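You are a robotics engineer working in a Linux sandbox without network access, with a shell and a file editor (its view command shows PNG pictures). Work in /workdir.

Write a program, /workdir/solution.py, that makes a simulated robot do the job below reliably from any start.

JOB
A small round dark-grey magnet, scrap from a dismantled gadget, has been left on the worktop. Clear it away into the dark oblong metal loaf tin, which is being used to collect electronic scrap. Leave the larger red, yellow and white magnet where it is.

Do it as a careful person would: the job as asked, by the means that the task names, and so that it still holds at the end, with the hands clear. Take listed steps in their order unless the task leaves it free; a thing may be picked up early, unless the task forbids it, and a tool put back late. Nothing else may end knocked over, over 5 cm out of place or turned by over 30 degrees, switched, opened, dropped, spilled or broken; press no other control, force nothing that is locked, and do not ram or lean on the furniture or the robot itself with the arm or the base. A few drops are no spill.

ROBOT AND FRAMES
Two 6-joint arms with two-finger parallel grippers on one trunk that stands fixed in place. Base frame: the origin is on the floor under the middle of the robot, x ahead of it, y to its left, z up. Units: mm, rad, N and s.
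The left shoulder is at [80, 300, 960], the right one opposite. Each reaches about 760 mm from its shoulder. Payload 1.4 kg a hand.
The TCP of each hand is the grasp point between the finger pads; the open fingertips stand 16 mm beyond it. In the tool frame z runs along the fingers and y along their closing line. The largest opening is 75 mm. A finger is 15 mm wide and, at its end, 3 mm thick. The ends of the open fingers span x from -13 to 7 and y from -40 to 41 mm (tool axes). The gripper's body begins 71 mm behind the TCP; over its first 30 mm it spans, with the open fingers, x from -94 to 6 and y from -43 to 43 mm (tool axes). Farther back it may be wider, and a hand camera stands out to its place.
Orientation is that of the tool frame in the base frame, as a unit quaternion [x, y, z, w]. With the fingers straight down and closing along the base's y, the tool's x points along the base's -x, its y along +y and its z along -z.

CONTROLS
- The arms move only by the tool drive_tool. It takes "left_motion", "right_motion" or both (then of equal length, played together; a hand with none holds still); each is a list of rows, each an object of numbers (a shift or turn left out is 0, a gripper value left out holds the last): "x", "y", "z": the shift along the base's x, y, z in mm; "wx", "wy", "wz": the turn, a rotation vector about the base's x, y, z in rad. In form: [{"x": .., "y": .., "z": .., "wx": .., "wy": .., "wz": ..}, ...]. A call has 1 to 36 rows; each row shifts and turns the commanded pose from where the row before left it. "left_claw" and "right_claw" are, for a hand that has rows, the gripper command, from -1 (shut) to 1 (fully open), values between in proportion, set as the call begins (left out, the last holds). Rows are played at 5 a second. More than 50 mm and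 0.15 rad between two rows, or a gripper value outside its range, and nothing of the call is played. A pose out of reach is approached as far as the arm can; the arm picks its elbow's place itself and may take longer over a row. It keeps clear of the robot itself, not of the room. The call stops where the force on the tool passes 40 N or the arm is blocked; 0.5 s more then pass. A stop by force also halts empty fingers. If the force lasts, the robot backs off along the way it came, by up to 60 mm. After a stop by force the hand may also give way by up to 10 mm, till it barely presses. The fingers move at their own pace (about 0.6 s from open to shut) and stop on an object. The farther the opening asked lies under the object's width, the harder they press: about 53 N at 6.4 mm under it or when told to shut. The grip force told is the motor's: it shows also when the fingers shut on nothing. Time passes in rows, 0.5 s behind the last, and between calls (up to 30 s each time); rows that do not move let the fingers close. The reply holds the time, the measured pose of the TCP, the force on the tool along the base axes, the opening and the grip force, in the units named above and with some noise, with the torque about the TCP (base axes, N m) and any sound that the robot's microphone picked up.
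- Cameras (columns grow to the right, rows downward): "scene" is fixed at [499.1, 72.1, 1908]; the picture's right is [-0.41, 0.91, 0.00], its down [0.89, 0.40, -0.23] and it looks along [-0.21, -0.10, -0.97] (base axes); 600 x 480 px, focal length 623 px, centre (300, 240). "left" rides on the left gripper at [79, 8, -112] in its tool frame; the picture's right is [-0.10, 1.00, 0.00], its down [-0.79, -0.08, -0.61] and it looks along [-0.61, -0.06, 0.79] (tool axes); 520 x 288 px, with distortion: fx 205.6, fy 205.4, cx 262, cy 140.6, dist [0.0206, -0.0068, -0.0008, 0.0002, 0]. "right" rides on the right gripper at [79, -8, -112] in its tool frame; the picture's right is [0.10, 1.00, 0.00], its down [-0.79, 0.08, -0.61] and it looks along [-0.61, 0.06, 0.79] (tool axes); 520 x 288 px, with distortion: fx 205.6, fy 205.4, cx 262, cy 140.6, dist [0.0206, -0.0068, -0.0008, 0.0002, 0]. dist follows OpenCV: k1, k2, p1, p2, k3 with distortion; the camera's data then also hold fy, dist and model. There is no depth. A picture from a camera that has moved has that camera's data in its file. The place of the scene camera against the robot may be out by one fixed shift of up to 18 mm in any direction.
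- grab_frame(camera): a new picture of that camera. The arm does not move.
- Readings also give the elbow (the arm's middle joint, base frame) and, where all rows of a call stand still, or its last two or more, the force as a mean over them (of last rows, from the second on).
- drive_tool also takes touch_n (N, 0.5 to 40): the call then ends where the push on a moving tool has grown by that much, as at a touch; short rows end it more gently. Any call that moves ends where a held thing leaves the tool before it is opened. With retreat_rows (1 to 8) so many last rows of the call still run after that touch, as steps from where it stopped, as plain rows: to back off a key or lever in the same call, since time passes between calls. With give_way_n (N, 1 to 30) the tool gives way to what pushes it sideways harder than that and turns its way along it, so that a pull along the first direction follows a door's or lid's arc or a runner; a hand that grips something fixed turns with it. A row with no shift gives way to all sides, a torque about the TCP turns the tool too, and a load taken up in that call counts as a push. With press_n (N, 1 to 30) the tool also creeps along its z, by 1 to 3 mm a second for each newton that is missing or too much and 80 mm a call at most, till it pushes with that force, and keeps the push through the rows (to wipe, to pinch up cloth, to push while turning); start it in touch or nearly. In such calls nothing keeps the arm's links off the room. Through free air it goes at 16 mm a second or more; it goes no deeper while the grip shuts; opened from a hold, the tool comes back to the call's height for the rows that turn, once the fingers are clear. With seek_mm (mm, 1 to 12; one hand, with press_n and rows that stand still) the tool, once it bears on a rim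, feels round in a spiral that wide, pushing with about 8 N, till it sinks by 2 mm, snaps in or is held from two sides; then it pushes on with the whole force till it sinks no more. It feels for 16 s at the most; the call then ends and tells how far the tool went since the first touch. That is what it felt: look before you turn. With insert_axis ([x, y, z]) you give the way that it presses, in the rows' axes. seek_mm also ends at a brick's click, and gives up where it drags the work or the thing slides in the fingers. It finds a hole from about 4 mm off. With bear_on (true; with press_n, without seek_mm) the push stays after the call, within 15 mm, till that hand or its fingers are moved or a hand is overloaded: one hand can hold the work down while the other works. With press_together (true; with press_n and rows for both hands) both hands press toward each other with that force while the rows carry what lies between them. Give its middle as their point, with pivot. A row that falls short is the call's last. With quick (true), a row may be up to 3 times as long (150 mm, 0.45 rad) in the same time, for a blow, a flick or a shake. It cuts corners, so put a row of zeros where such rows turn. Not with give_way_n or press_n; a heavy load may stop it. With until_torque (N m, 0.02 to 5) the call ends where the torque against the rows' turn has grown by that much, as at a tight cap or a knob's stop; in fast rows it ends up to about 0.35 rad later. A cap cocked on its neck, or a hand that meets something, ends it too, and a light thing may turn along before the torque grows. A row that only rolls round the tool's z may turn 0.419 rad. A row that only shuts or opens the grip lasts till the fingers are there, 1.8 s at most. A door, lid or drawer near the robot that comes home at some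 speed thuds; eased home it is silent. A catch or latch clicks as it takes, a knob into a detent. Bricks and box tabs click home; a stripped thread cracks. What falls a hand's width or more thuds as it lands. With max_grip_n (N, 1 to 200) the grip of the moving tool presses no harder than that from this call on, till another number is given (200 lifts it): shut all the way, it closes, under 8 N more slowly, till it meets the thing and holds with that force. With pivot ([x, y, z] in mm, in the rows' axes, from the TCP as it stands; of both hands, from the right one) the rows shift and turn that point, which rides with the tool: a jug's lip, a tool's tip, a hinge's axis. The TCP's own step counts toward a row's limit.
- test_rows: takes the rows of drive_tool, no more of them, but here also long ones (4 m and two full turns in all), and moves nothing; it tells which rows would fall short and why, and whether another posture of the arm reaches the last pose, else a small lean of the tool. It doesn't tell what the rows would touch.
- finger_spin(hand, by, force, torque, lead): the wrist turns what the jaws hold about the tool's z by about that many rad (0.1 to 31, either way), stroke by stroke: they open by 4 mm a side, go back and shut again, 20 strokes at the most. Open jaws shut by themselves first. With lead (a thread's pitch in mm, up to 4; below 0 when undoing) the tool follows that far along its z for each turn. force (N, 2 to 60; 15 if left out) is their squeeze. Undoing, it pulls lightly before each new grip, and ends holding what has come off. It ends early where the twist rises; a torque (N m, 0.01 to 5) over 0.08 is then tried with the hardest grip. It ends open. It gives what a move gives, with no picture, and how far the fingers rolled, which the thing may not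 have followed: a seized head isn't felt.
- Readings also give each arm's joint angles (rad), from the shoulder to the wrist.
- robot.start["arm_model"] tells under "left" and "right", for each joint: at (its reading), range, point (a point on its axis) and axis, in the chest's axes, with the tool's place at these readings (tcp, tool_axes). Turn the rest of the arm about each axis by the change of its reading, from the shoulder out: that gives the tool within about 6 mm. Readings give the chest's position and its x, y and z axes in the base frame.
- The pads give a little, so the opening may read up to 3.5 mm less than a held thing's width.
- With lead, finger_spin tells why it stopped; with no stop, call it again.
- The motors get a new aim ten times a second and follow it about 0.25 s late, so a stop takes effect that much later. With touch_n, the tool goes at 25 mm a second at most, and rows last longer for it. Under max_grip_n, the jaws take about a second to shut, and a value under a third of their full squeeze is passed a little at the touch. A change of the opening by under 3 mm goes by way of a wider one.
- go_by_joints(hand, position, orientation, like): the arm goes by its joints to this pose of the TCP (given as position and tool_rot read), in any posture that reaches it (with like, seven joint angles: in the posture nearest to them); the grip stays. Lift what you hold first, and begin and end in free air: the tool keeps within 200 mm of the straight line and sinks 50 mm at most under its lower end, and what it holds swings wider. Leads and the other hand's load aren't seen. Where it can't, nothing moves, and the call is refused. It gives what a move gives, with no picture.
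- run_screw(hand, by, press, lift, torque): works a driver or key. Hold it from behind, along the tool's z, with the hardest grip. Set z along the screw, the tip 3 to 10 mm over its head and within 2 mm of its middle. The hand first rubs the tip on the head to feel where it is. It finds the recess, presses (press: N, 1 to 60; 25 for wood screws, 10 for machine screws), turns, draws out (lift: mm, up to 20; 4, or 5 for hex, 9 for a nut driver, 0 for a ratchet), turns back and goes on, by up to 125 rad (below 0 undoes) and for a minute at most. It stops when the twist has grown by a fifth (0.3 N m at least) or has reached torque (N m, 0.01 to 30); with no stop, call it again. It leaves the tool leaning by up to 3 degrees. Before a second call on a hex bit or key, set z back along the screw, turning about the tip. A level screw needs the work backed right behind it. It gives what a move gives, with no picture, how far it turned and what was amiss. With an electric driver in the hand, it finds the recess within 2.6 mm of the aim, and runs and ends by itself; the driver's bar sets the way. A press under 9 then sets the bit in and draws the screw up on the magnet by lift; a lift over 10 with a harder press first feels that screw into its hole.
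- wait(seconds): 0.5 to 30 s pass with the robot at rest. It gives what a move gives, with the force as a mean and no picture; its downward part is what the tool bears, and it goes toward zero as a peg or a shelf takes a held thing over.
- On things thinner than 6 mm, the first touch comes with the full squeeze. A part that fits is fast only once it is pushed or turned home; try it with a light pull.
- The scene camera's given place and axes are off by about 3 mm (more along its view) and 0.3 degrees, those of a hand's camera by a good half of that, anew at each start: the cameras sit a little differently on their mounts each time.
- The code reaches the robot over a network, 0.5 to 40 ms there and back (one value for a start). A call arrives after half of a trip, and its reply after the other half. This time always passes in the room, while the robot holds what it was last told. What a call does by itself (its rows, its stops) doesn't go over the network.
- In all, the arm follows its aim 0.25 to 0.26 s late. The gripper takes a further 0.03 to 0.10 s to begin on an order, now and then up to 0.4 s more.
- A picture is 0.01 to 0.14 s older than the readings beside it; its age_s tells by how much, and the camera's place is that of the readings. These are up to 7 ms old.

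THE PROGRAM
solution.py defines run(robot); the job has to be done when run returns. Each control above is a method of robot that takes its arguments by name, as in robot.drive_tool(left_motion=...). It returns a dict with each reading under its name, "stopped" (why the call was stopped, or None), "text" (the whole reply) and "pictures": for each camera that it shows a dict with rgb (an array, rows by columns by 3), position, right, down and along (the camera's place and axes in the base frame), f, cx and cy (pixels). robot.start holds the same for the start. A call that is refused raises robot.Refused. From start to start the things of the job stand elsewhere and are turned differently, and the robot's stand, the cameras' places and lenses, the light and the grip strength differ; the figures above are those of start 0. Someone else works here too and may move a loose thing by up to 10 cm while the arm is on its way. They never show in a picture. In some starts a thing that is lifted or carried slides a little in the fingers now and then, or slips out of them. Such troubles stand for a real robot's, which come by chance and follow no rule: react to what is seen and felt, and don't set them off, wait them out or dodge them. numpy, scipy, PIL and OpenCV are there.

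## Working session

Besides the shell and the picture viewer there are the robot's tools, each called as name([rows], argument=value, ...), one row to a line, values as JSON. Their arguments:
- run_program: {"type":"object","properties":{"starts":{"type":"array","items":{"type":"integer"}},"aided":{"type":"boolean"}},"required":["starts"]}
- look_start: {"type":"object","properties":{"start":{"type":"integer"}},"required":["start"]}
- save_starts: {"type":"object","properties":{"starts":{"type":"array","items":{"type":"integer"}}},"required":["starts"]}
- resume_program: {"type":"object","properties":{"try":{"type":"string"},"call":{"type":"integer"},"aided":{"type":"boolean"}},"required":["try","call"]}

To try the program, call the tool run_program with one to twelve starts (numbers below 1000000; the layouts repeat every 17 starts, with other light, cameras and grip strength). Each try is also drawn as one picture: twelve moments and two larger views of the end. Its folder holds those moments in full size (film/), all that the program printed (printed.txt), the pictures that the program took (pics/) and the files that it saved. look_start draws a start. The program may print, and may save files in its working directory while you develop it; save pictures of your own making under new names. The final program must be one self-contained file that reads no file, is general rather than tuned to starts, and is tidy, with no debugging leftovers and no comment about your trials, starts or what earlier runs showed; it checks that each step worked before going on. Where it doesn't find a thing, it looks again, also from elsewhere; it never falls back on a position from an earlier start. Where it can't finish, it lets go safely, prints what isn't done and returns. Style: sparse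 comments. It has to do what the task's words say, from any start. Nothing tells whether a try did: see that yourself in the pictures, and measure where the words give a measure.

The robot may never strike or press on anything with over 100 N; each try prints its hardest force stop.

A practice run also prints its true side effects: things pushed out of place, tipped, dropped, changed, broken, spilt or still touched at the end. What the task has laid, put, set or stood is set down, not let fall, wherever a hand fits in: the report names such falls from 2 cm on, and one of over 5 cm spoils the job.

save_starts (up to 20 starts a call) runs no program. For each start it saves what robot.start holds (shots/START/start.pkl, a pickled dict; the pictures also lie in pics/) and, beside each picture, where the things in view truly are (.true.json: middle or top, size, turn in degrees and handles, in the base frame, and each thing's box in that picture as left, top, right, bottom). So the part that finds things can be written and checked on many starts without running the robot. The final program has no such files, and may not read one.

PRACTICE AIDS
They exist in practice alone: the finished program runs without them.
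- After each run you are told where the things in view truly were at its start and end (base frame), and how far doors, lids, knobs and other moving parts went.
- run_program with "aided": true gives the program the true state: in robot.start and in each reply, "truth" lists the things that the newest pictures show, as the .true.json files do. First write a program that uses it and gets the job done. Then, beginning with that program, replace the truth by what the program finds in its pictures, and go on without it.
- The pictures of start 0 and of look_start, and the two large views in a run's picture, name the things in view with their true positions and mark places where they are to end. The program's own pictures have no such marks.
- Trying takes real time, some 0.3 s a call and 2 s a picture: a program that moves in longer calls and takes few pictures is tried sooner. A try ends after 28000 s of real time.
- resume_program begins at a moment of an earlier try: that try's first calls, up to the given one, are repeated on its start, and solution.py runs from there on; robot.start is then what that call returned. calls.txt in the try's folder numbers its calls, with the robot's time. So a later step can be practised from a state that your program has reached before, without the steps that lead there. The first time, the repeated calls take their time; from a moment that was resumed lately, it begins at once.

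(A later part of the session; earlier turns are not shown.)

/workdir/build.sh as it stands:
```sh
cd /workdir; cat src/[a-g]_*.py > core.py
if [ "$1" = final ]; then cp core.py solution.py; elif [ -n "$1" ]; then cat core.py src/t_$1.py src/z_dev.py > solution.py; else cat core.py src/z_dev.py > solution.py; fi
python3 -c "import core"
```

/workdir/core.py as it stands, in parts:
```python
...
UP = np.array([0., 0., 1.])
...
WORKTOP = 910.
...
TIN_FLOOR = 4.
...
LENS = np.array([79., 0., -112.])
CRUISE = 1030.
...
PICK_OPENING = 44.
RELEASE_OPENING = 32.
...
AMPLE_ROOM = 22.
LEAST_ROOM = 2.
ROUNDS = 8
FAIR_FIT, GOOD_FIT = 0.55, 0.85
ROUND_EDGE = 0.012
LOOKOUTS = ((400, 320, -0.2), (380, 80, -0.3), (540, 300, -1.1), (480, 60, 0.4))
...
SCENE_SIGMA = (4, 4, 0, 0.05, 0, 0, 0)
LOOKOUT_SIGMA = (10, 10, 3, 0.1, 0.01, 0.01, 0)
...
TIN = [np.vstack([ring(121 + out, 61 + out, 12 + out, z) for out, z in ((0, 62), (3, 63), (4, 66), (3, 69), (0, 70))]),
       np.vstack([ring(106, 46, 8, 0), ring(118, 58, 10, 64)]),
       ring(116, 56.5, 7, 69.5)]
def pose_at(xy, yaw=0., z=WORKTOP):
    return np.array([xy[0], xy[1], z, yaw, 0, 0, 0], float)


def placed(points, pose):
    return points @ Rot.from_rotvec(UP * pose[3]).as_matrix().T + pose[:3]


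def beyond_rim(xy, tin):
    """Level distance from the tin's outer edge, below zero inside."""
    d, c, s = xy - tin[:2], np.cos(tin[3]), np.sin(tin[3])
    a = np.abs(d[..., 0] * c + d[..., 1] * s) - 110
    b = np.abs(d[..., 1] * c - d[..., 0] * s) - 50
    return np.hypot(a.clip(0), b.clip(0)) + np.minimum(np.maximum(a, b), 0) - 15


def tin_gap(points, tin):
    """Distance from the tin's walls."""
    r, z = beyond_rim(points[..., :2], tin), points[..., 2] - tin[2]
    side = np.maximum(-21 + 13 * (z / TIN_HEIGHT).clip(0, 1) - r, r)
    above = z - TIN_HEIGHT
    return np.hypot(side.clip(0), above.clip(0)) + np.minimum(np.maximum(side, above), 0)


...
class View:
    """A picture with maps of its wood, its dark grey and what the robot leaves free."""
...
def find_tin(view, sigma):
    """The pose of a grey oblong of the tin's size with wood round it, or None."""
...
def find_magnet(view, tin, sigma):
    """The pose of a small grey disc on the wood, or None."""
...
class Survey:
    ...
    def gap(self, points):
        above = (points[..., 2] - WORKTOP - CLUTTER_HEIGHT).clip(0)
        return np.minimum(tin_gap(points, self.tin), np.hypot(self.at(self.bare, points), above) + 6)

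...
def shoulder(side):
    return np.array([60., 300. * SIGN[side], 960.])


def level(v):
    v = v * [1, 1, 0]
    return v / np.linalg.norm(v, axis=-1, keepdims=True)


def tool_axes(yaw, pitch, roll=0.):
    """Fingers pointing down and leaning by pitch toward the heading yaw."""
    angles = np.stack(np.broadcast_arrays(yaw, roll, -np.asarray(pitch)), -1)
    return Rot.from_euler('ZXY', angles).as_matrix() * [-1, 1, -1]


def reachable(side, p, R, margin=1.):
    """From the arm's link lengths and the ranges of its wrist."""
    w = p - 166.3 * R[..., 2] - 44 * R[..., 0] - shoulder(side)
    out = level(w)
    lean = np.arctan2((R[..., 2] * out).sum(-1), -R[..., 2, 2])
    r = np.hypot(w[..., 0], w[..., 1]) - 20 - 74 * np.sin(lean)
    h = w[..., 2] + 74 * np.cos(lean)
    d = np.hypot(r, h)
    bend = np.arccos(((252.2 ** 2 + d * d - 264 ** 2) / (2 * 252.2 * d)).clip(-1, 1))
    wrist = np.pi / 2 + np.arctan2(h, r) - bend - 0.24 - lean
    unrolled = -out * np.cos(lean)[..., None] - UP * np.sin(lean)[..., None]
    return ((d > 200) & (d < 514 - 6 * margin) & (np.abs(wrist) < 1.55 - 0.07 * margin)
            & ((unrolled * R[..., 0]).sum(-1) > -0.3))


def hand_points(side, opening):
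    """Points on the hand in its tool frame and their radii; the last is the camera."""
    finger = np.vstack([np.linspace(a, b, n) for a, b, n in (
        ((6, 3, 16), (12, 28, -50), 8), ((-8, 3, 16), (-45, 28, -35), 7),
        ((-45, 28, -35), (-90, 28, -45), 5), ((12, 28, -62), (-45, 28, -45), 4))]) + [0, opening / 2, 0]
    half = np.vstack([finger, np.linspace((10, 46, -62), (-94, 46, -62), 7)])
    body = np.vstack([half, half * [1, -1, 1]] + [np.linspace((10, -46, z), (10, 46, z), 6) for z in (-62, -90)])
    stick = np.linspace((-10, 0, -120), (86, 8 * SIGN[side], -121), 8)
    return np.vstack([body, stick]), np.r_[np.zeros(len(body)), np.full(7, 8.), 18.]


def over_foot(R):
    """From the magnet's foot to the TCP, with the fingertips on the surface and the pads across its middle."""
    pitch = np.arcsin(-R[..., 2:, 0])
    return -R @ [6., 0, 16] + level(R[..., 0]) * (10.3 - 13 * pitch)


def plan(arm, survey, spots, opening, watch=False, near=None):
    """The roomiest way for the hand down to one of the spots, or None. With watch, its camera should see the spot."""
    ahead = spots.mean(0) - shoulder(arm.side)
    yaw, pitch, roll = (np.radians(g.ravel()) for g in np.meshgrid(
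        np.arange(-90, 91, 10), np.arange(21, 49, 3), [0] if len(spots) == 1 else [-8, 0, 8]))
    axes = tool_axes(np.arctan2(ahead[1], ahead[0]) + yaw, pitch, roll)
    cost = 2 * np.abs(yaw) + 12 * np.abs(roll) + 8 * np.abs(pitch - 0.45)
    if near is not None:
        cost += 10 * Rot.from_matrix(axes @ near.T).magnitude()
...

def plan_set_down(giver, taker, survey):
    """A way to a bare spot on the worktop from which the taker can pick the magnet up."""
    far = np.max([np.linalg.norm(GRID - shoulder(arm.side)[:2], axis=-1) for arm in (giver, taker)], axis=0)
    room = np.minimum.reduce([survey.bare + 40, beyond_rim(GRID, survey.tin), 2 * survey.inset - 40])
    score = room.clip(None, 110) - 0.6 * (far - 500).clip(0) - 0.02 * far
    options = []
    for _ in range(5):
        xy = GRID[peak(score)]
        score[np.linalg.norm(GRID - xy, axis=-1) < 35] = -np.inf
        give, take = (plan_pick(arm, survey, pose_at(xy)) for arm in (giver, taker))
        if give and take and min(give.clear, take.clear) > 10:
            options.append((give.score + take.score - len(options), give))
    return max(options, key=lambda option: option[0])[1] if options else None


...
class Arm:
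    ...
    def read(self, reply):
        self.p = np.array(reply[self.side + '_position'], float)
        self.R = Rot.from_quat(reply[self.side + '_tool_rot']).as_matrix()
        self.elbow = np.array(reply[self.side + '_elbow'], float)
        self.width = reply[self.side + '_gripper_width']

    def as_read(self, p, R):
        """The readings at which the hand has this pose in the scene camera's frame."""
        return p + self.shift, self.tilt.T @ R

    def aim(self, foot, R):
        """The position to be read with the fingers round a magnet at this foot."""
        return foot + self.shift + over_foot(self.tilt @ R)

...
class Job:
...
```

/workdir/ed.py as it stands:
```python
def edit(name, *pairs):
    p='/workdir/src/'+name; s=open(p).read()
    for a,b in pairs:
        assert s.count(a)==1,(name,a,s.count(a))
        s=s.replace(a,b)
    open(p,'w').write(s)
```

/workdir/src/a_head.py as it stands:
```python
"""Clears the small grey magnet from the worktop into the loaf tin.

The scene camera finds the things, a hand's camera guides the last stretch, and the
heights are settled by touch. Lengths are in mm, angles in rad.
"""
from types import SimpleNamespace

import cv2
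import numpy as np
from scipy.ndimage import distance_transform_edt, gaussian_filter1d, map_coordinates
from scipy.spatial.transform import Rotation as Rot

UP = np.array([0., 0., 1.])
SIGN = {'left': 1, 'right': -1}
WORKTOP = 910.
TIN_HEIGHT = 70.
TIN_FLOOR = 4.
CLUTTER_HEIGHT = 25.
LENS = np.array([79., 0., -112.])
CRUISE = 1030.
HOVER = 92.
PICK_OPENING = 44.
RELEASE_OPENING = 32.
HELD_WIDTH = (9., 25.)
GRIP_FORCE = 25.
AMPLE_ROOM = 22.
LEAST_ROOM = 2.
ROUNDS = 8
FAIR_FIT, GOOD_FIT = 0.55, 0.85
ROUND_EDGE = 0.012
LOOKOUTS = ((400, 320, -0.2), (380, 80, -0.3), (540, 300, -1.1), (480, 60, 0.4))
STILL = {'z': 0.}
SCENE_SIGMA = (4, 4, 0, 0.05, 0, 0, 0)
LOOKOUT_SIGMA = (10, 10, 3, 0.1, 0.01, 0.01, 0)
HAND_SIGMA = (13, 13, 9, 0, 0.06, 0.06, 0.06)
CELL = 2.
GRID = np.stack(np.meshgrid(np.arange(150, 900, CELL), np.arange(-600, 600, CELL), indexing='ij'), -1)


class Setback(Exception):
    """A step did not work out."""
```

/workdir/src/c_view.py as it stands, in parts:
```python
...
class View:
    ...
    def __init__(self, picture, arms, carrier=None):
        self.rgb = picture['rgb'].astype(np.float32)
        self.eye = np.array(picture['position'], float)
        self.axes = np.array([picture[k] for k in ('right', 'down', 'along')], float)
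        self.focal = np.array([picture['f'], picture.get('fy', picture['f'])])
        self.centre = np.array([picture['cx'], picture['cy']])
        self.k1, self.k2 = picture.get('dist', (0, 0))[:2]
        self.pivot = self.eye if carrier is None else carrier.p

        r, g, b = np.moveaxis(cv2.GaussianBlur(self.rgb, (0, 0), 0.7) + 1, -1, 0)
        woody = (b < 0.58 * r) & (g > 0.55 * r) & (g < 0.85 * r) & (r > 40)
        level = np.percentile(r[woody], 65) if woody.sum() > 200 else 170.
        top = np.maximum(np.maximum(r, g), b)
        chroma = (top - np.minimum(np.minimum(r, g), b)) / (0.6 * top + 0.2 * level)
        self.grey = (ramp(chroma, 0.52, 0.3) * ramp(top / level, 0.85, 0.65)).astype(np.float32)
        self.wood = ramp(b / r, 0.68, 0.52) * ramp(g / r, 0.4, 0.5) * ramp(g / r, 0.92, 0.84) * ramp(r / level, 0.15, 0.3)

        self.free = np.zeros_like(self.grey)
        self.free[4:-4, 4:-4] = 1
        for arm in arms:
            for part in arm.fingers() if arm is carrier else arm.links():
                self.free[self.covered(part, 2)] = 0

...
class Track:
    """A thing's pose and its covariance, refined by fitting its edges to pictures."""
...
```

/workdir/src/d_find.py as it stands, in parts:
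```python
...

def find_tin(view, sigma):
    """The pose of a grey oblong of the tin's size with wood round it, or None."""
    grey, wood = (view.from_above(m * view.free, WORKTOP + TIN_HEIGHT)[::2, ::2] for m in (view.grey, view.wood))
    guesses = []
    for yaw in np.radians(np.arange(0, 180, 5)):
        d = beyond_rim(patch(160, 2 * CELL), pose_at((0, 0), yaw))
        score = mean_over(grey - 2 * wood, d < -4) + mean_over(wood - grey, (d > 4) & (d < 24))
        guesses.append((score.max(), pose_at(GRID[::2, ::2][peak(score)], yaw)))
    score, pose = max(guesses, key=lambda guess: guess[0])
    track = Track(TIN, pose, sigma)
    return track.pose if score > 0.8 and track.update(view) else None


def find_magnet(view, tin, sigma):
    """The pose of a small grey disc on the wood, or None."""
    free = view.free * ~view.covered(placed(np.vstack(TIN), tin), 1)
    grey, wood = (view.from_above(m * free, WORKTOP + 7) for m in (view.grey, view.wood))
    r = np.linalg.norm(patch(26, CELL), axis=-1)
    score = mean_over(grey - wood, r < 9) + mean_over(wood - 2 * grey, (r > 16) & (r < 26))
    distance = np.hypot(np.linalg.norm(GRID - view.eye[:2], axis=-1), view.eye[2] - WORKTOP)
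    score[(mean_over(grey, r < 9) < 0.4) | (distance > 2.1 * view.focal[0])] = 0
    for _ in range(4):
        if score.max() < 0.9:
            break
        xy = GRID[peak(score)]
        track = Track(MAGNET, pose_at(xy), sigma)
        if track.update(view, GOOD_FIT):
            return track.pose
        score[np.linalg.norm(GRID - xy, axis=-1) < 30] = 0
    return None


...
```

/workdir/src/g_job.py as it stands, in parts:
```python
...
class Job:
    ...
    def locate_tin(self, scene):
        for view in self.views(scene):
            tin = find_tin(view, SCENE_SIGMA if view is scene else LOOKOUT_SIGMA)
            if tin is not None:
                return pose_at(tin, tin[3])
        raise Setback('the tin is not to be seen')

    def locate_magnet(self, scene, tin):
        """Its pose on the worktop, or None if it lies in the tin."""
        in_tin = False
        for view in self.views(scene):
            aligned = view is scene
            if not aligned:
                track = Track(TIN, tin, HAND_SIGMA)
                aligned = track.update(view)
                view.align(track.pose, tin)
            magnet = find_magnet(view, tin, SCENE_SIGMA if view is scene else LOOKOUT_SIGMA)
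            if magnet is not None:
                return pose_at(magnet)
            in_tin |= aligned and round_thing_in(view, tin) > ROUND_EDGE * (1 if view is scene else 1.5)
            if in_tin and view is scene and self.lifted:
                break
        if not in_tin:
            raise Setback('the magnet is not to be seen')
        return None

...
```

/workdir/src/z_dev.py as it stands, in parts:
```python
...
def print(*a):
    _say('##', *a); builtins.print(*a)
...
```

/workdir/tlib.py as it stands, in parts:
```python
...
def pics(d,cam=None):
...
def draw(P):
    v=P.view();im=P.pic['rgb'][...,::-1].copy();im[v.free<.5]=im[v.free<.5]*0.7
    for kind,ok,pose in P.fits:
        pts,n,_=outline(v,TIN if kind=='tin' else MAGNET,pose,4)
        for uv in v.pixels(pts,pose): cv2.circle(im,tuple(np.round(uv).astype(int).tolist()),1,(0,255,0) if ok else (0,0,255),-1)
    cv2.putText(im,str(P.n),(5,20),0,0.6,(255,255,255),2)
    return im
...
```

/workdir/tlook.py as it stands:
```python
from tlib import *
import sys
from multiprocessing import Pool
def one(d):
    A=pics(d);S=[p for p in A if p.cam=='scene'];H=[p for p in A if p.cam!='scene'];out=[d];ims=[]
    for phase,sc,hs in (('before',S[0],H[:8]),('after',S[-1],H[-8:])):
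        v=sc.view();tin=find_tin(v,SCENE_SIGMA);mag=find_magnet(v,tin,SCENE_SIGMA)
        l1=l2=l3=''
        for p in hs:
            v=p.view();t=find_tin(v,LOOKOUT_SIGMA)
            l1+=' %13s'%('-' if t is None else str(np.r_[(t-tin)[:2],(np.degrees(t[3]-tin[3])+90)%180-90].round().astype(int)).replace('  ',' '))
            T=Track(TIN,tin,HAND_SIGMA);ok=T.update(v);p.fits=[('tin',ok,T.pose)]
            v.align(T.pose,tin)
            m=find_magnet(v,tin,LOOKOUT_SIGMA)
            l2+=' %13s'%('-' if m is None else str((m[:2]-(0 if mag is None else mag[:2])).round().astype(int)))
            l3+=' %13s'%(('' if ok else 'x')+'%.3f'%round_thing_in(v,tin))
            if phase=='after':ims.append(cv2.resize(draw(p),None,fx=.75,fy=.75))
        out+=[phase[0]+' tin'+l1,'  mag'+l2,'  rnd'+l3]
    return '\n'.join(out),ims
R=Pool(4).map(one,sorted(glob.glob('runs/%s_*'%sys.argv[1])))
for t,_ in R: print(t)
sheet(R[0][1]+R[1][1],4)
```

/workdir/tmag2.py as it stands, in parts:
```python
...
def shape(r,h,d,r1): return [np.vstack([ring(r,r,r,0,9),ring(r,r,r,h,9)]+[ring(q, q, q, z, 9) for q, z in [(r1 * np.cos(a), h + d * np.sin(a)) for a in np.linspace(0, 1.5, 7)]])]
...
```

```bash
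cd /workdir && echo 13; grep -n -E "TRUTH|##|plan|fit mag" runs/010_start13/out.txt | sed -n 28,75p | cut -c1-150; echo 4; grep -B14 -A4 "## Setback" runs/010_start4/out.txt | cut -c1-170; echo 14;  grep -B16 -A2 "## Setback" runs/010_start14/out.txt | cut -c1-170; echo 16; grep -E "plan|##|TRUTH" runs/010_start16/out.txt | cut -c1-150
```

```text
13
82:   fit mag True 1.00 0.39 [601.4 -34.  910.4] [ 0.   0.   0.1 -0. ] sd [5.2 3.  2.7 5.7 0.6 0.5 0. ]
84:   plan left place clear 18.37 score 13.66 blind 0 [539.2  97.5 914. ] yaw/pitch/roll [-95.9  29.7  -8. ] lean 0.45
85:   plan right place clear 4.74 score 1.01 blind 0 [509.3 121.6 914. ] yaw/pitch/roll [ 9.9 45.  -0. ] lean 0.60
86:   plan left pick clear 11.68 score 7.88 blind 0 [601.4 -34.  910. ] yaw/pitch/roll [-11.7  48.    0. ] lean 0.45
87:   plan right pick clear 29.46 score 20.15 blind 0 [601.4 -34.  910. ] yaw/pitch/roll [26.2 39.  -0. ] lean 0.45
90:   fit mag True 0.97 0.15 [606.2 -38.4 905.7] [-0.   0.3 -1.6 -0.9] sd [7.6 7.9 6.7 0.  2.8 2.5 3.1]
92:   fit mag False 0.81 0.73 [606.2 -38.4 905.7] [-0.   0.3 -1.6 -0.9] sd [7.7 7.9 6.7 0.  2.8 2.5 3.1]
93:   fit mag False 0.83 0.53 [606.2 -38.4 905.7] [-0.   0.3 -1.6 -0.9] sd [8.7 8.9 7.8 0.  3.1 2.8 3.3]
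94:   fit mag True 0.81 0.73 [603.8 -35.1 908.3] [-0.   0.7 -2.1  0.8] sd [3.4 4.6 3.1 0.  2.6 1.5 1.3]
96:   fit mag False 0.75 0.14 [603.8 -35.1 908.3] [-0.   0.7 -2.1  0.8] sd [3.7 4.8 3.4 0.  2.6 1.6 1.4]
97:   fit mag False 0.75 0.08 [603.8 -35.1 908.3] [-0.   0.7 -2.1  0.8] sd [5.5 6.3 5.3 0.  2.9 2.  1.8]
98:   fit mag True 0.75 0.14 [603.7 -34.6 908.2] [-0.   0.9 -1.9  0.8] sd [2.5 2.6 2.  0.  2.  1.4 1.3]
100:   fit mag False 0.73 0.51 [603.7 -34.6 908.2] [-0.   0.9 -1.9  0.8] sd [2.6 2.7 2.2 0.  2.  1.4 1.4]
101:   fit mag False 0.71 0.28 [603.7 -34.6 908.2] [-0.   0.9 -1.9  0.8] sd [4.8 4.8 4.6 0.  2.3 1.8 1.8]
102:   fit mag True 0.73 0.51 [603.6 -33.7 907.5] [-0.   1.2 -1.6  0.7] sd [1.9 1.6 1.3 0.  1.7 1.2 1.3]
104:   fit mag False 0.53 0.42 [603.6 -33.7 907.5] [-0.   1.2 -1.6  0.7] sd [2.1 1.8 1.5 0.  1.7 1.2 1.4]
105:   fit mag False 0.61 0.31 [603.6 -33.7 907.5] [-0.   1.2 -1.6  0.7] sd [4.5 4.4 4.3 0.  2.  1.7 1.8]
106:   fit mag False 0.53 0.42 [603.6 -33.7 907.5] [-0.   1.2 -1.6  0.7] sd [2.1 1.8 1.5 0.  1.7 1.2 1.4]
107:## Setback: the magnet is not where it was.
119:   fit mag True 1.00 0.29 [601.7 -33.9 910.3] [-0.   0.   0.1  0. ] sd [5.2 3.  2.7 5.7 0.6 0.5 0. ]
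121:   plan left place clear 18.37 score 13.66 blind 0 [509.2  97.6 914. ] yaw/pitch/roll [-95.9  29.7  -8. ] lean 0.30
122:   plan right place clear 6.88 score 1.54 blind 0 [509.4 127.6 914. ] yaw/pitch/roll [87.1 41.5  8. ] lean 0.60
123:   plan left pick clear 11.58 score 7.78 blind 0 [601.7 -33.9 910. ] yaw/pitch/roll [-11.6  48.   -0. ] lean 0.45
124:   plan right pick clear 27.56 score 20.57 blind 0 [601.7 -33.9 910. ] yaw/pitch/roll [26.2 36.  -0. ] lean 0.60
127:   fit mag True 0.92 0.51 [601.7 -36.3 907.2] [ 0.   0.7 -0.9  0.3] sd [7.2 7.6 6.4 0.  2.8 2.6 3.2]
129:   fit mag True 0.86 0.38 [603.  -36.2 909. ] [-0.   0.9 -1.6  0.2] sd [4.3 4.8 4.  0.  2.6 2.  2.3]
130:   plan right pick clear 29.34 score 19.63 blind 0 [601.7 -33.9 910. ] yaw/pitch/roll [26.2 39.  -0. ] lean 0.60
132:   fit mag False 0.81 0.45 [603.  -36.2 909. ] [-0.   0.9 -1.6  0.2] sd [4.5 4.9 4.2 0.  2.7 2.1 2.3]
133:   fit mag False 0.79 0.29 [603.  -36.2 909. ] [-0.   0.9 -1.6  0.2] sd [6.  6.4 5.8 0.  2.9 2.4 2.6]
134:   fit mag True 0.81 0.45 [602.6 -35.  907.6] [-0.   1.2 -1.1  0.2] sd [2.9 2.7 2.3 0.  2.1 1.7 2.3]
136:   fit mag False 0.59 0.23 [602.6 -35.  907.6] [-0.   1.2 -1.1  0.2] sd [3.  2.9 2.5 0.  2.2 1.7 2.3]
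137:   fit mag False 0.68 0.29 [602.6 -35.  907.6] [-0.   1.2 -1.1  0.2] sd [5.  4.9 4.7 0.  2.4 2.  2.6]
138:   fit mag True 0.59 0.23 [603.1 -34.7 907.2] [-0.   1.2 -1.1  0.3] sd [2.1 1.6 1.3 0.  1.8 1.4 2.3]
140:   fit mag False 0.57 0.41 [603.1 -34.7 907.2] [-0.   1.2 -1.1  0.3] sd [2.3 1.8 1.5 0.  1.8 1.4 2.3]
141:   fit mag False 0.58 0.35 [603.1 -34.7 907.2] [-0.   1.2 -1.1  0.3] sd [4.6 4.4 4.3 0.  2.1 1.8 2.6]
142:   fit mag True 0.57 0.41 [603.4 -34.3 907.4] [-0.   1.4 -1.2  0.2] sd [1.8 1.2 0.9 0.  1.5 1.2 2.2]
148:   fit mag False 0.50 0.45 [603.4 -34.3 907.4] [-0.   1.4 -1.2  0.2] sd [2.7 2.3 2.2 0.  1.6 1.3 2.3]
149:   fit mag False 0.53 0.34 [603.4 -34.3 907.4] [-0.   1.4 -1.2  0.2] sd [4.8 4.6 4.6 0.  2.  1.8 2.6]
150:   fit mag False 0.50 0.45 [603.4 -34.3 907.4] [-0.   1.4 -1.2  0.2] sd [2.7 2.3 2.2 0.  1.6 1.3 2.3]
151:## Setback: the magnet is not where it was.
163:   fit mag True 1.00 0.28 [602.3 -34.3 910.3] [-0.   0.   0.1 -0. ] sd [5.2 2.9 2.7 5.7 0.6 0.5 0. ]
165:   plan left place clear 18.36 score 13.65 blind 0 [509.2  97.6 914. ] yaw/pitch/roll [-95.9  29.7  -8. ] lean 0.30
166:   plan right place clear 6.86 score 1.52 blind 0 [509.4 127.6 914. ] yaw/pitch/roll [87.1 41.5  8. ] lean 0.60
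167:   plan left pick clear 11.99 score 8.19 blind 0 [602.3 -34.3 910. ] yaw/pitch/roll [-11.7  48.   -0. ] lean 0.45
168:   plan right pick clear 27.95 score 20.57 blind 0 [602.3 -34.3 910. ] yaw/pitch/roll [26.1 36.  -0. ] lean 0.60
171:   fit mag True 0.89 0.52 [601.3 -37.1 907.3] [-0.   0.6 -1.   0.3] sd [7.3 7.6 6.4 0.  2.8 2.5 3.2]
173:   fit mag True 0.86 0.45 [603.1 -35.6 908.8] [-0.   1.1 -1.7  0.4] sd [4.2 4.6 3.9 0.  2.6 2.  2.4]
174:   plan right pick clear 29.73 score 19.63 blind 0 [602.3 -34.3 910. ] yaw/pitch/roll [26.1 39.  -0. ] lean 0.60
4
  38 53.60 r d [ 0.  0. -4.] err [-0.1 -0.3  0.3] p [637.6 -84.9 943. ] F [0.7 0.1 1.8] w 44.10 
  39 54.80 r d [ 0.  0. -4.] err [ 0.3 -0.2  0.6] p [637.9 -85.1 939.6] F [6.3 3.2 4.7] w 44.10 
  40 55.90 r d [ 0.  0. -4.] err [-0.4 -0.1  3.6] p [637.5 -85.2 939.2] F [6.6 1.7 5.2] w 44.10 
  41 57.00 r d [ 0.  0. -4.] err [-0.4 -0.2  3.5] p [637.1 -85.4 938.7] F [4.9 2.7 6.7] w 44.10 
   fit mag True 1.00 0.54 [643.  -81.6 922.4] [-0.  -0.8  2.7 -4.1] sd [1.2 0.6 0.5 0.  1.2 1.2 2. ]
NOTE miss [ 0.1  1.6 -0.1] pitch/roll [39.3 -0.2] w 44.10
  43 59.40 r d [0. 0. 0.] err [ 4.7  0.  -0.3] p [641.8 -85.4 938.4] F [-3.2 -0.6  1.8] w 19.30 
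   TRUTH ('frid', [651.0, -85.0, 916.0], -137.0, 1)
  44 60.30 r d [0. 0. 0.] err [0.  0.  0.1] p [641.8 -85.4 938.5] F [-1.3 -0.1  1.5] w 19.30 
  45 61.90 r d [ 0.  0. 28.] err [-4.3 -1.2 -6.7] p [637.5 -86.6 959.8] F [-12.6  -4.9  -3.7] w 19.30 
   TRUTH ('frid', [637.0, -90.0, 919.0], -137.0, 3)
  46 63.80 r d [-29.6 -11.1  70.2] err [-10.6  -4.1 -57.3] p [ 597.3 -101.8  972.7] F [2.8 1.4 2.4] w 19.30 stopped in row 7 (right hand): the force on the tool passed it
   TRUTH ('frid', [597.0, -105.0, 949.0], -137.0, 8)
  wait 75.00 19.30
## Setback: the right arm stopped: stopped in row 7 (right hand): the force on the tool passed its limit at 40 N (the readings are from after the stop); the commanded pos
  48 66.60 r d [-24.5  -9.2  58.2] err [ -1.5   1.4 -48.2] p [ 571.3 -109.6  982.7] F [-20.1  -7.3 -12.3] w 19.30  right hand out of reach, approached as far as the arm c
   TRUTH ('frid', [569.0, -115.0, 955.0], -137.0, 13)
  49 67.50 r d [-19.9  -7.5  47.3] err [ 12.8   4.1 -42.6] p [ 564.2 -113.   987.4] F [ -8.9  -1.7 -10.3] w 19.30  right hand out of reach, approached as far as the arm c
   TRUTH ('frid', [563.0, -117.0, 963.0], -137.0, 13)
14
   TRUTH ('frid', [595.0, -92.0, 1012.0], -117.0, 4)
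  43 61.30 r d [-156.9  190.    10.1] err [-2.   3.4  9.9] p [ 429.2   96.6 1039.5] F [1.3 1.  0.4] w 20.00 
   TRUTH ('frid', [436.0, 104.0, 1032.0], -138.0, 6)
   TRUTH ('frid', [436.0, 104.0, 1031.0], -138.0, 5)
   changed 56.00
   fit tin True 0.91 1.99 [469.8 151.7 905.9] [81.4  2.1 -1.7 -6.4] sd [0.8 1.  0.9 0.  0.3 0.3 0.4]
  46 63.10 r d [  8.2 -18.5 -21.5] err [ -2.   -2.4 -20.6] p [435.4  75.7 997.4] F [-3.4 -2.8 -4.6] w 20.00 
   TRUTH ('frid', [440.0, 83.0, 987.0], -136.0, 3)
   TRUTH ('frid', [440.0, 83.0, 989.0], -136.0, 3)
   changed 56.00
   TRUTH ('frid', [440.0, 84.0, 989.0], -136.0, 3)
   fit tin False 0.81 1.61 [469.8 151.7 905.9] [81.4  2.1 -1.7 -6.4] sd [2.  2.1 2.  0.  0.9 0.9 0.9]
   fit tin False 0.75 0.77 [469.8 151.7 905.9] [81.4  2.1 -1.7 -6.4] sd [4.5 4.5 4.5 0.  1.4 1.4 1.5]
   fit tin True 0.81 1.61 [471.8 152.2 907.9] [81.4  2.1 -2.  -6. ] sd [1.1 0.6 0.7 0.  0.2 0.2 0.4]
  49 65.80 r d [16.6 15.7 -7.4] err [-1.  -0.3 17.4] p [ 451.    91.1 1007.4] F [-6.6 -7.6 -4.1] w 20.00 
   TRUTH ('frid', [455.0, 99.0, 999.0], -135.0, 5)
## Setback: something is in the way of the hand.
  50 66.90 r d [-9.5 -9.7 22.6] err [  4.3   3.1 -16.6] p [ 445.8   84.5 1013.4] F [ 0.9  1.3 -1.7] w 20.00 
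   TRUTH ('frid', [450.0, 92.0, 1004.0], -135.0, 4)
16
   TRUTH ('frid', [627.0, -52.0, 916.0], -107.0, 0)
   TRUTH ('loaf', [466.0, 66.0, 945.0], -58.0, 0)
   plan left place clear 19.99 score 17.30 blind 0 [464.8  83.5 914. ] yaw/pitch/roll [29.9 30.   0. ] lean 0.30
   plan right place clear 19.06 score 18.55 blind 0 [485.6  49.3 914. ] yaw/pitch/roll [32.7 27.  -0. ] lean 0.60
   plan left pick clear -4.14 score -22.25 blind 3 [617.9 -47.8 910. ] yaw/pitch/roll [-31.9  48.    0. ] lean 0.60
   plan right pick clear 12.77 score 9.81 blind 0 [617.9 -47.8 910. ] yaw/pitch/roll [44.3 42.  -0. ] lean 0.45
   TRUTH ('loaf', [469.0, -22.0, 945.0], -58.0, 0)
## Setback: something on the worktop has been moved.
   plan left place clear 18.80 score 14.93 blind 0 [456.7  25.5 914. ] yaw/pitch/roll [31.7 36.  -0. ] lean 0.60
   plan right place clear 18.19 score 18.02 blind 0 [498.4 -54.5 914. ] yaw/pitch/roll [35. 27. -0.] lean 0.30
   plan left pick clear -23.20 score -41.31 blind 3 [617.9 -47.8 910. ] yaw/pitch/roll [-31.9  48.   -0. ] lean 0.60
   plan right pick clear -5.82 score -19.55 blind 2 [617.9 -47.8 910. ] yaw/pitch/roll [54.3 45.  -0. ] lean 0.60
## Setback: no hand has room to do it.
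## Not done: the small magnet has not been seen in the tin.
```

```bash
cd /workdir && grep -E "TRUTH|##|wait" runs/010_start13/out.txt | sed -n 1,16p | cut -c1-100; python3 - <<'EOF'
from tlib import *
P=[p for p in pics('runs/010_start13','hand') if p.fits and p.n>55][:14]
ims=[cv2.resize(draw(p)[:144,150:370],None,fx=2,fy=2) for p in P if p.fits[0][0]=='mag'][:8]
S=pics('runs/010_start16','scene')[-1]
a=np.vstack([np.hstack(ims[:2]),np.hstack(ims[2:4]),np.hstack(ims[4:6])])
b=cv2.resize(S.pic['rgb'][120:480,120:500,::-1],(int(380*a.shape[0]/360),a.shape[0]))
cv2.imwrite('m0.png',np.hstack([a,b]))
EOF
```

```text
   TRUTH ('frid', [564.0, 9.0, 916.0], 142.0, 0)
   TRUTH ('loaf', [550.0, 110.0, 945.0], -180.0, 0)
   TRUTH ('frid', [568.0, 9.0, 916.0], 142.0, 0)
   TRUTH ('frid', [565.0, 7.0, 935.0], 142.0, 1)
   TRUTH ('frid', [604.0, -33.0, 916.0], 94.0, 180)
  wait 74.80 0.30
## Setback: the magnet slipped out of the fingers.
## Setback: the magnet is not where it was.
## Setback: the magnet is not where it was.
## Setback: the magnet is not where it was.
## Setback: the magnet is not where it was.
## Setback: the magnet is not where it was.
   TRUTH ('frid', [604.0, -31.0, 916.0], 94.0, 180)
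   TRUTH ('frid', [601.0, -32.0, 936.0], 94.0, 179)
   TRUTH ('frid', [555.0, -55.0, 1007.0], 94.0, 177)
   TRUTH ('frid', [548.0, -59.0, 1022.0], 94.0, 177)
```

View /workdir/m0.png

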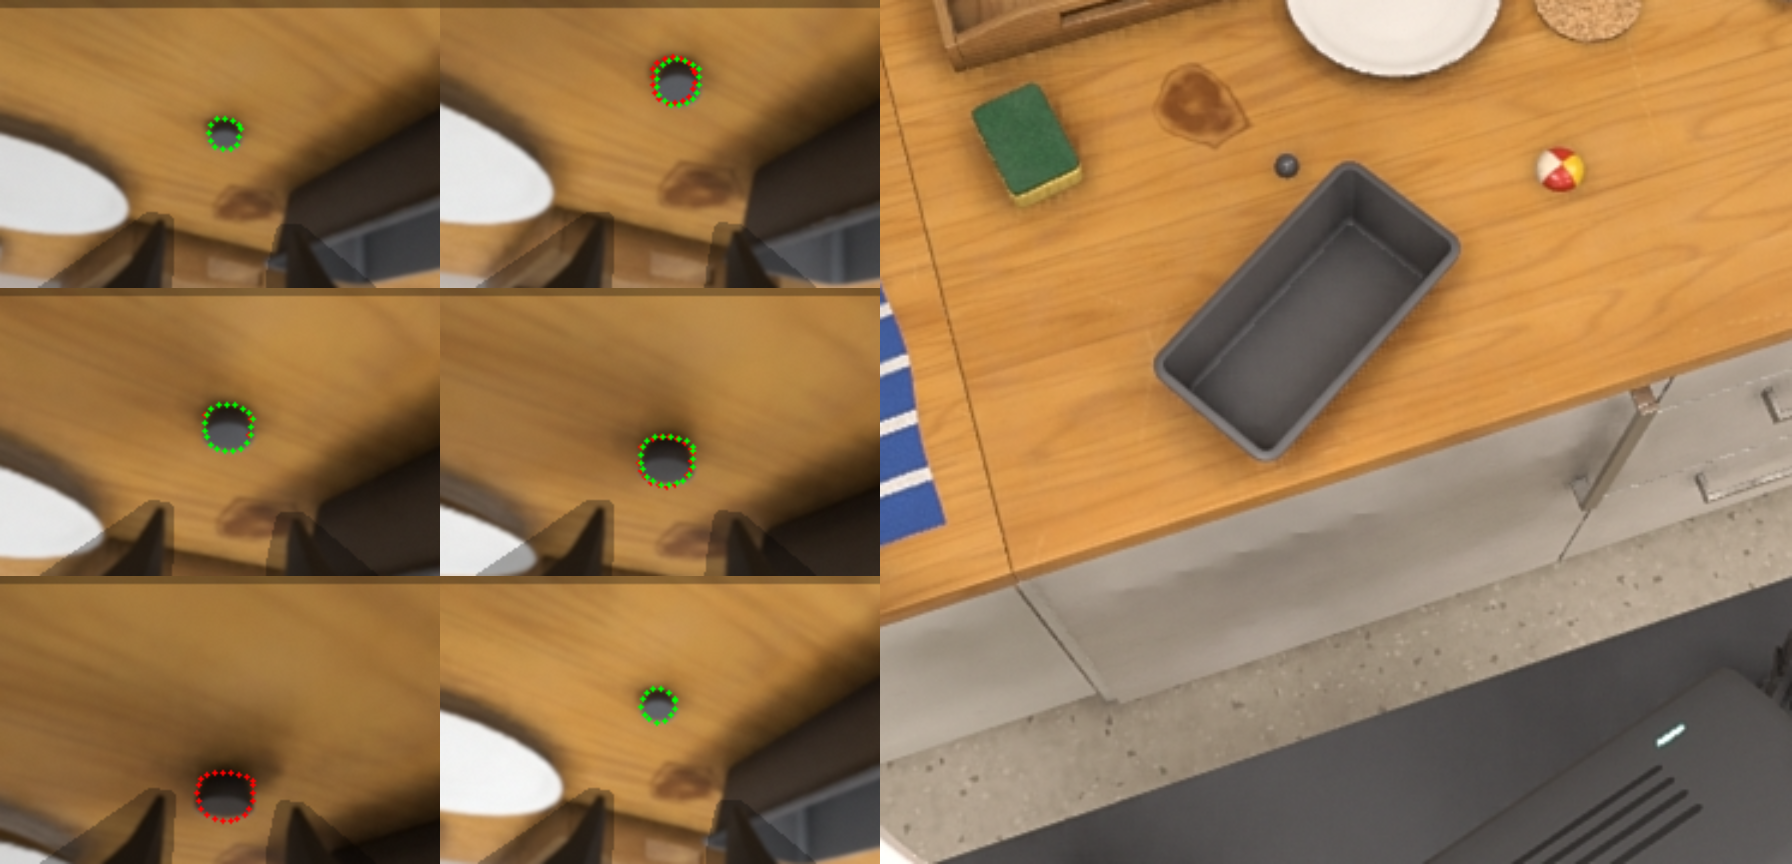

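```bash
cd /workdir && python3 - <<'EOF'
from tlib import *
for i in range(17):
    s=pickle.load(open(f'shots/{i}/start.pkl','rb'));job=Job(SimpleNamespace(start=s));v=View(s['pictures']['scene'],job.arms)
    tin=find_tin(v,SCENE_SIGMA);mag=find_magnet(v,tin,SCENE_SIGMA)
    print(i,v.eye,v.focal[0],None if mag is None else round(np.linalg.norm(mag[:3]-v.eye)/v.focal[0],2))
EOF
```

```text
0 [ 499.1   72.1 1908. ] 622.6 1.63
1 [ 208.5   16.4 1865.2] 659.4 1.57
2 [ 437.6  -95.7 1922.7] 659.4 1.57
3 [ 211.3  134.6 1845.2] 659.4 1.52
4 [ 271.7 -144.4 1909.4] 509.2 2.09
5 [ 418.9  138.6 1919.2] 656.1 1.62
6 [ 595.7 -250.9 1827.5] 659.4 1.41
7 [ 455.5  110.3 1914.5] 659.4 1.56
8 [ 251.3 -140.4 1962.9] 659.4 1.62
9 [ 499.7  287.2 1866.5] 658.9 1.58
10 [ 202.1   10.9 1937. ] 659.4 1.61
11 [ 154.1  154.  1876.5] 659.4 1.62
12 [  25.6   -4.8 2154.5] 659.4 None
13 [ 636.4 -256.6 1848.7] 659.4 1.48
14 [ 175.4  -26.2 1851.7] 659.4 1.58
15 [ 376.5 -300.8 1866.1] 659.4 1.52
16 [   8.1  125.6 2142. ] 659.4 2.1
```

```bash
cd /workdir && python3 - <<'EOF'
from ed import edit
edit('c_view.py',("        self.pivot = self.eye if carrier is None else carrier.p\n",
"        self.pivot, self.sigma, self.range = (carrier.p, LOOKOUT_SIGMA, 430) if carrier else (self.eye, SCENE_SIGMA, np.inf)\n"))
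edit('d_find.py',("def find_tin(view, sigma):","def find_tin(view):"),("Track(TIN, pose, sigma)","Track(TIN, pose, view.sigma)"),
("def find_magnet(view, tin, sigma):","def find_magnet(view, tin):"),("pose_at(xy), sigma)","pose_at(xy), view.sigma)"),
("distance > 2.1 * view.focal[0]","distance > view.range"))
edit('g_job.py',("find_tin(view, SCENE_SIGMA if view is scene else LOOKOUT_SIGMA)","find_tin(view)"),("find_magnet(view, tin, SCENE_SIGMA if view is scene else LOOKOUT_SIGMA)","find_magnet(view, tin)"))
EOF
sed -i 's/,SCENE_SIGMA)/)/g; s/,LOOKOUT_SIGMA)/)/g' tmc.py tlook.py; sh build.sh; time python3 tmc.py 16
```

```text
tin 146 pick<2 0.03 none 0.0 place<2 0.03
magnet 126 pick<2 0.11 none 0.03 place<2 0.0
3 magnet -5 18 [489. 129.] [539.   2.] | 3 magnet -7 18 [489. 129.] [548.  42.] | 3 magnet -3 18 [489. 129.] [569.  31.] | 3 magnet -5 18 [489. 129.] [553.   9.] | 4 magnet -99 19 [538. 202.] [710. -43.] | 7 tin 68 -5 [659.  -8.] [ 455. -121.] | 10 tin 68 -5 [432. 283.] [474.  24.] | 10 tin 68 -7 [442. 295.] [474.  24.] | 10 tin 68 -7 [404. 318.] [474.  24.] | 11 magnet -6 19 [479. 142.] [635.  63.] | 11 tin -1 18 [475.  83.] [577.  -5.] | 13 magnet -7 18 [549. 109.] [626.  22.] | 13 magnet -6 18 [549. 109.] [617.  22.] | 14 magnet -24 18 [463. 158.] [647.   4.] | 14 magnet -13 18 [463. 158.] [644.  14.] | 14 magnet -99 18 [463. 158.] [706. -35.] | 15 magnet -99 19 [513. 172.] [ 702. -121.] | 16 magnet -5 20 [460.  70.] [634.  18.] | 16 tin -4 19 [444. -13.] [618. -48.] | 16 tin -6 18 [483. -10.] [618. -48.] | 16 tin -6 18 [469. -20.] [618. -48.] | 16 magnet -99 20 [460.  70.] [697. -18.] | 16 tin -6 18 [466.   3.] [618. -48.] | 
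real	4m39.420s
user	8m33.154s
sys	0m15.110s
```

```bash
cd /workdir && cp -r src src_v1 && cp core.py core_v1.py && python3 - <<'EOF'
from ed import edit
s=open('src/e_plan.py').read()
a=s.index("def reachable(");b=s.index("def hand_points(")
s=s[:a]+'''def spare_reach(side, p, R):
    """About how far a pose lies within the arm's reach, from its link lengths and the ranges of its wrist."""
    w = p - 166.3 * R[..., 2] - 44 * R[..., 0] - shoulder(side)
    out = level(w)
    lean = np.arctan2((R[..., 2] * out).sum(-1), -R[..., 2, 2])
    r = np.hypot(w[..., 0], w[..., 1]) - 20 - 74 * np.sin(lean)
    h = w[..., 2] + 74 * np.cos(lean)
    d = np.hypot(r, h)
    bend = np.arccos(((252.2 ** 2 + d * d - 264 ** 2) / (2 * 252.2 * d)).clip(-1, 1))
    wrist = np.pi / 2 + np.arctan2(h, r) - bend - 0.24 - lean
    unrolled = -out * np.cos(lean)[..., None] - UP * np.sin(lean)[..., None]
    roll = (unrolled * R[..., 0]).sum(-1)
    return np.minimum.reduce([514 - d, d - 194, 86 * (1.55 - np.abs(wrist)), 86 * (roll + 0.37)])


'''+s[b:]
a=s.index("def plan(");b=s.index("def plan_set_down(")
s=s[:a]+'''def plan(arm, survey, spots, opening, near, rolls=(0,), headings=None, watch=False):
    """The roomiest way for the fingertips down to one of the spots, or None.

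    An orientation like near is preferred. With watch, the hand's camera should see the spot.
    """
    ahead = spots.mean(0) - shoulder(arm.side)
    ahead = np.arctan2(ahead[1], ahead[0])
    yaws = np.radians(np.arange(-90, 91, 10)) if headings is None else (headings - ahead + np.pi) % (2 * np.pi) - np.pi
    yaw, pitch, roll = (g.ravel() for g in np.meshgrid(yaws, np.radians(np.arange(21, 49, 3)), np.radians(rolls)))
    axes = tool_axes(ahead + yaw, pitch, roll)
    cost = 2 * np.abs(yaw) + 12 * np.abs(roll) + 8 * np.abs(pitch - 0.45)
    if near is not None:
        cost += 10 * Rot.from_matrix(axes @ near.T).magnitude()
    places = spots[:, None] + over_foot(axes)
    i, j = np.nonzero(arm.spare_reach(places, axes) > LEAST_REACH)
    spots, places, axes, cost = spots[i], places[i, j], axes[j], cost[j]
    ways = UP + np.array([0.3, 0.45, 0.6, 0.15, 0])[:, None, None] * level(shoulder(arm.side) - places)
    rises = (CRUISE + 5 - places[:, 2:]) * ways
    spare = np.min([arm.spare_reach(places + t * rises, axes) for t in (0, 0.5, 1)], axis=0)
    cost = np.where(spare > LEAST_REACH, cost + 0.25 * (16 - spare).clip(0), np.inf)
    usable = np.flatnonzero(np.isfinite(cost).any(0))
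    if not len(usable):
        return None
    points, radii = hand_points(arm.side, opening)

    def room(p, R):
        at = p[..., None, :] + points @ np.swapaxes(R, -1, -2)
        return np.minimum((survey.gap(at) - radii).min(-1), at[..., -1, 2] - radii[-1] - WORKTOP)

    promise = np.concatenate([room(places[k], axes[k]) for k in np.array_split(usable, len(usable) // 2000 + 1)])
    promise = promise.clip(None, AMPLE_ROOM) - cost.min(0)[usable]
    best = None
    for n in np.argsort(-promise)[:300]:
        if best and promise[n] <= best.score:
            break
        k = usable[n]
        for m in np.flatnonzero(np.isfinite(cost[:, k])):
            line = places[k] + np.linspace(0, 1, 12)[:, None] * rises[m, k]
            clear = room(line, axes[k]).min()
            sights = np.linspace(line[[0, 3, 6]] + axes[k] @ LENS, spots[k], 20)
            blind = (tin_gap(sights, survey.tin).min(0) < 6).sum() if watch else 0
            score = min(clear, AMPLE_ROOM) - cost[m, k] - 5 * blind
            if clear >= LEAST_ROOM and (best is None or score > best.score + 0.01):
                best = SimpleNamespace(arm=arm, score=score, clear=clear, blind=blind,
                                       spot=spots[k], p=places[k], R=axes[k], up=ways[m, k])
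    return best


def plan_pick(arm, survey, foot, near=None):
    return plan(arm, survey, foot[None, :3], PICK_OPENING, near, ROLLS, watch=True)


def plan_place(arm, survey, near=None):
    floor = np.mgrid[-70:71:10, -18:19:6, :1].reshape(3, -1).T + UP * TIN_FLOOR
    return plan(arm, survey, placed(floor, survey.tin), RELEASE_OPENING, near, (-8, 0, 8))


'''+s[b:]
open('src/e_plan.py','w').write(s)
edit('a_head.py',("LEAST_ROOM = 2.\n","LEAST_ROOM = 2.\nLEAST_REACH = 6.\nROLLS = (0,)\n"))
edit('f_arm.py',("    def aim(self","    def spare_reach(self, p, R):\n        return spare_reach(self.side, *self.as_read(p, R))\n\n    def aim(self"))
EOF
sh build.sh; cat > tmc2.py <<'EOF'
from tmc import *
import time
R=pickle.load(open('mc.pkl','rb'))
def hard(i):
    job,cs=cases(i,16);out=[]
    for r,(w,s) in zip([r for r in R if r[0]==i],cs):
        if min(r[2:4])<8:
            row=[]
            for rolls in ((0,),(-20,-10,0,10,20)):
                core.ROLLS=rolls
                row.append(round(max([p.clear for p in [plan_pick(a,s,s.magnet) for a in job.arms] if p],default=-99)))
            t=time.time();pl=round(max([p.clear for p in [plan_place(a,s) for a in job.arms] if p],default=-99))
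            out.append(f'{i} {w} old {r[2]:.0f} {r[3]:.0f} new {row} {pl} gap {beyond_rim(s.magnet[:2],s.tin):.0f} {s.magnet[:2].round()} t{time.time()-t:.1f}')
    return out
if __name__=='__main__':
    print('\n'.join(sum(Pool(2).map(hard,range(17),1),[])))
EOF
time python3 tmc2.py
```

```text
0 magnet old 4 18 new [4, 4] 18 gap 15 [377.   0.] t3.0
3 magnet old -5 18 new [-99, -99] 18 gap 21 [539.   2.] t2.3
3 magnet old -7 18 new [-99, -99] 18 gap 17 [548.  42.] t1.6
3 magnet old -3 18 new [-99, -99] 18 gap 41 [569.  31.] t2.5
3 magnet old -5 18 new [-99, -99] 18 gap 33 [553.   9.] t1.8
4 magnet old -99 19 new [-99, -99] 19 gap 165 [710. -43.] t1.7
7 tin old 68 -5 new [68, 68] -99 gap 153 [ 455. -121.] t1.3
8 tin old 66 8 new [66, 66] 7 gap 221 [ 410. -197.] t0.6
8 tin old 66 8 new [66, 66] 9 gap 142 [ 410. -197.] t0.4
10 tin old 68 -5 new [68, 68] 16 gap 194 [474.  24.] t2.0
10 tin old 68 -7 new [68, 68] 18 gap 207 [474.  24.] t1.5
10 tin old 68 -7 new [68, 68] 16 gap 230 [474.  24.] t2.0
11 magnet old -6 19 new [-99, -99] 19 gap 39 [635.  63.] t1.8
11 tin old 8 18 new [8, 18] 18 gap 24 [577.  -5.] t1.9
11 tin old -1 18 new [-99, 8] 18 gap 16 [577.  -5.] t1.7
13 magnet old -7 18 new [-99, -99] 18 gap 22 [626.  22.] t1.8
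13 magnet old -6 18 new [-99, 12] 18 gap 22 [617.  22.] t1.6
14 magnet old -24 18 new [-99, 23] 18 gap 134 [647.   4.] t2.0
14 magnet old -13 18 new [-99, 23] 18 gap 129 [644.  14.] t2.2
14 magnet old -99 18 new [-99, -99] 18 gap 202 [706. -35.] t2.8
15 magnet old -99 19 new [-99, 17] 19 gap 233 [ 702. -121.] t2.4
16 magnet old -5 20 new [-99, 5] 20 gap 62 [634.  18.] t1.9
16 tin old -4 19 new [7, 7] 19 gap 67 [618. -48.] t2.9
16 tin old -6 18 new [-99, -99] 18 gap 31 [618. -48.] t2.6
16 tin old -6 18 new [-99, -99] 18 gap 48 [618. -48.] t3.2
16 magnet old -99 20 new [-99, -99] 20 gap 125 [697. -18.] t2.8
16 tin old -6 18 new [-99, -99] 18 gap 40 [618. -48.] t2.8
real	1m0.210s
user	1m34.536s
sys	0m3.868s
```

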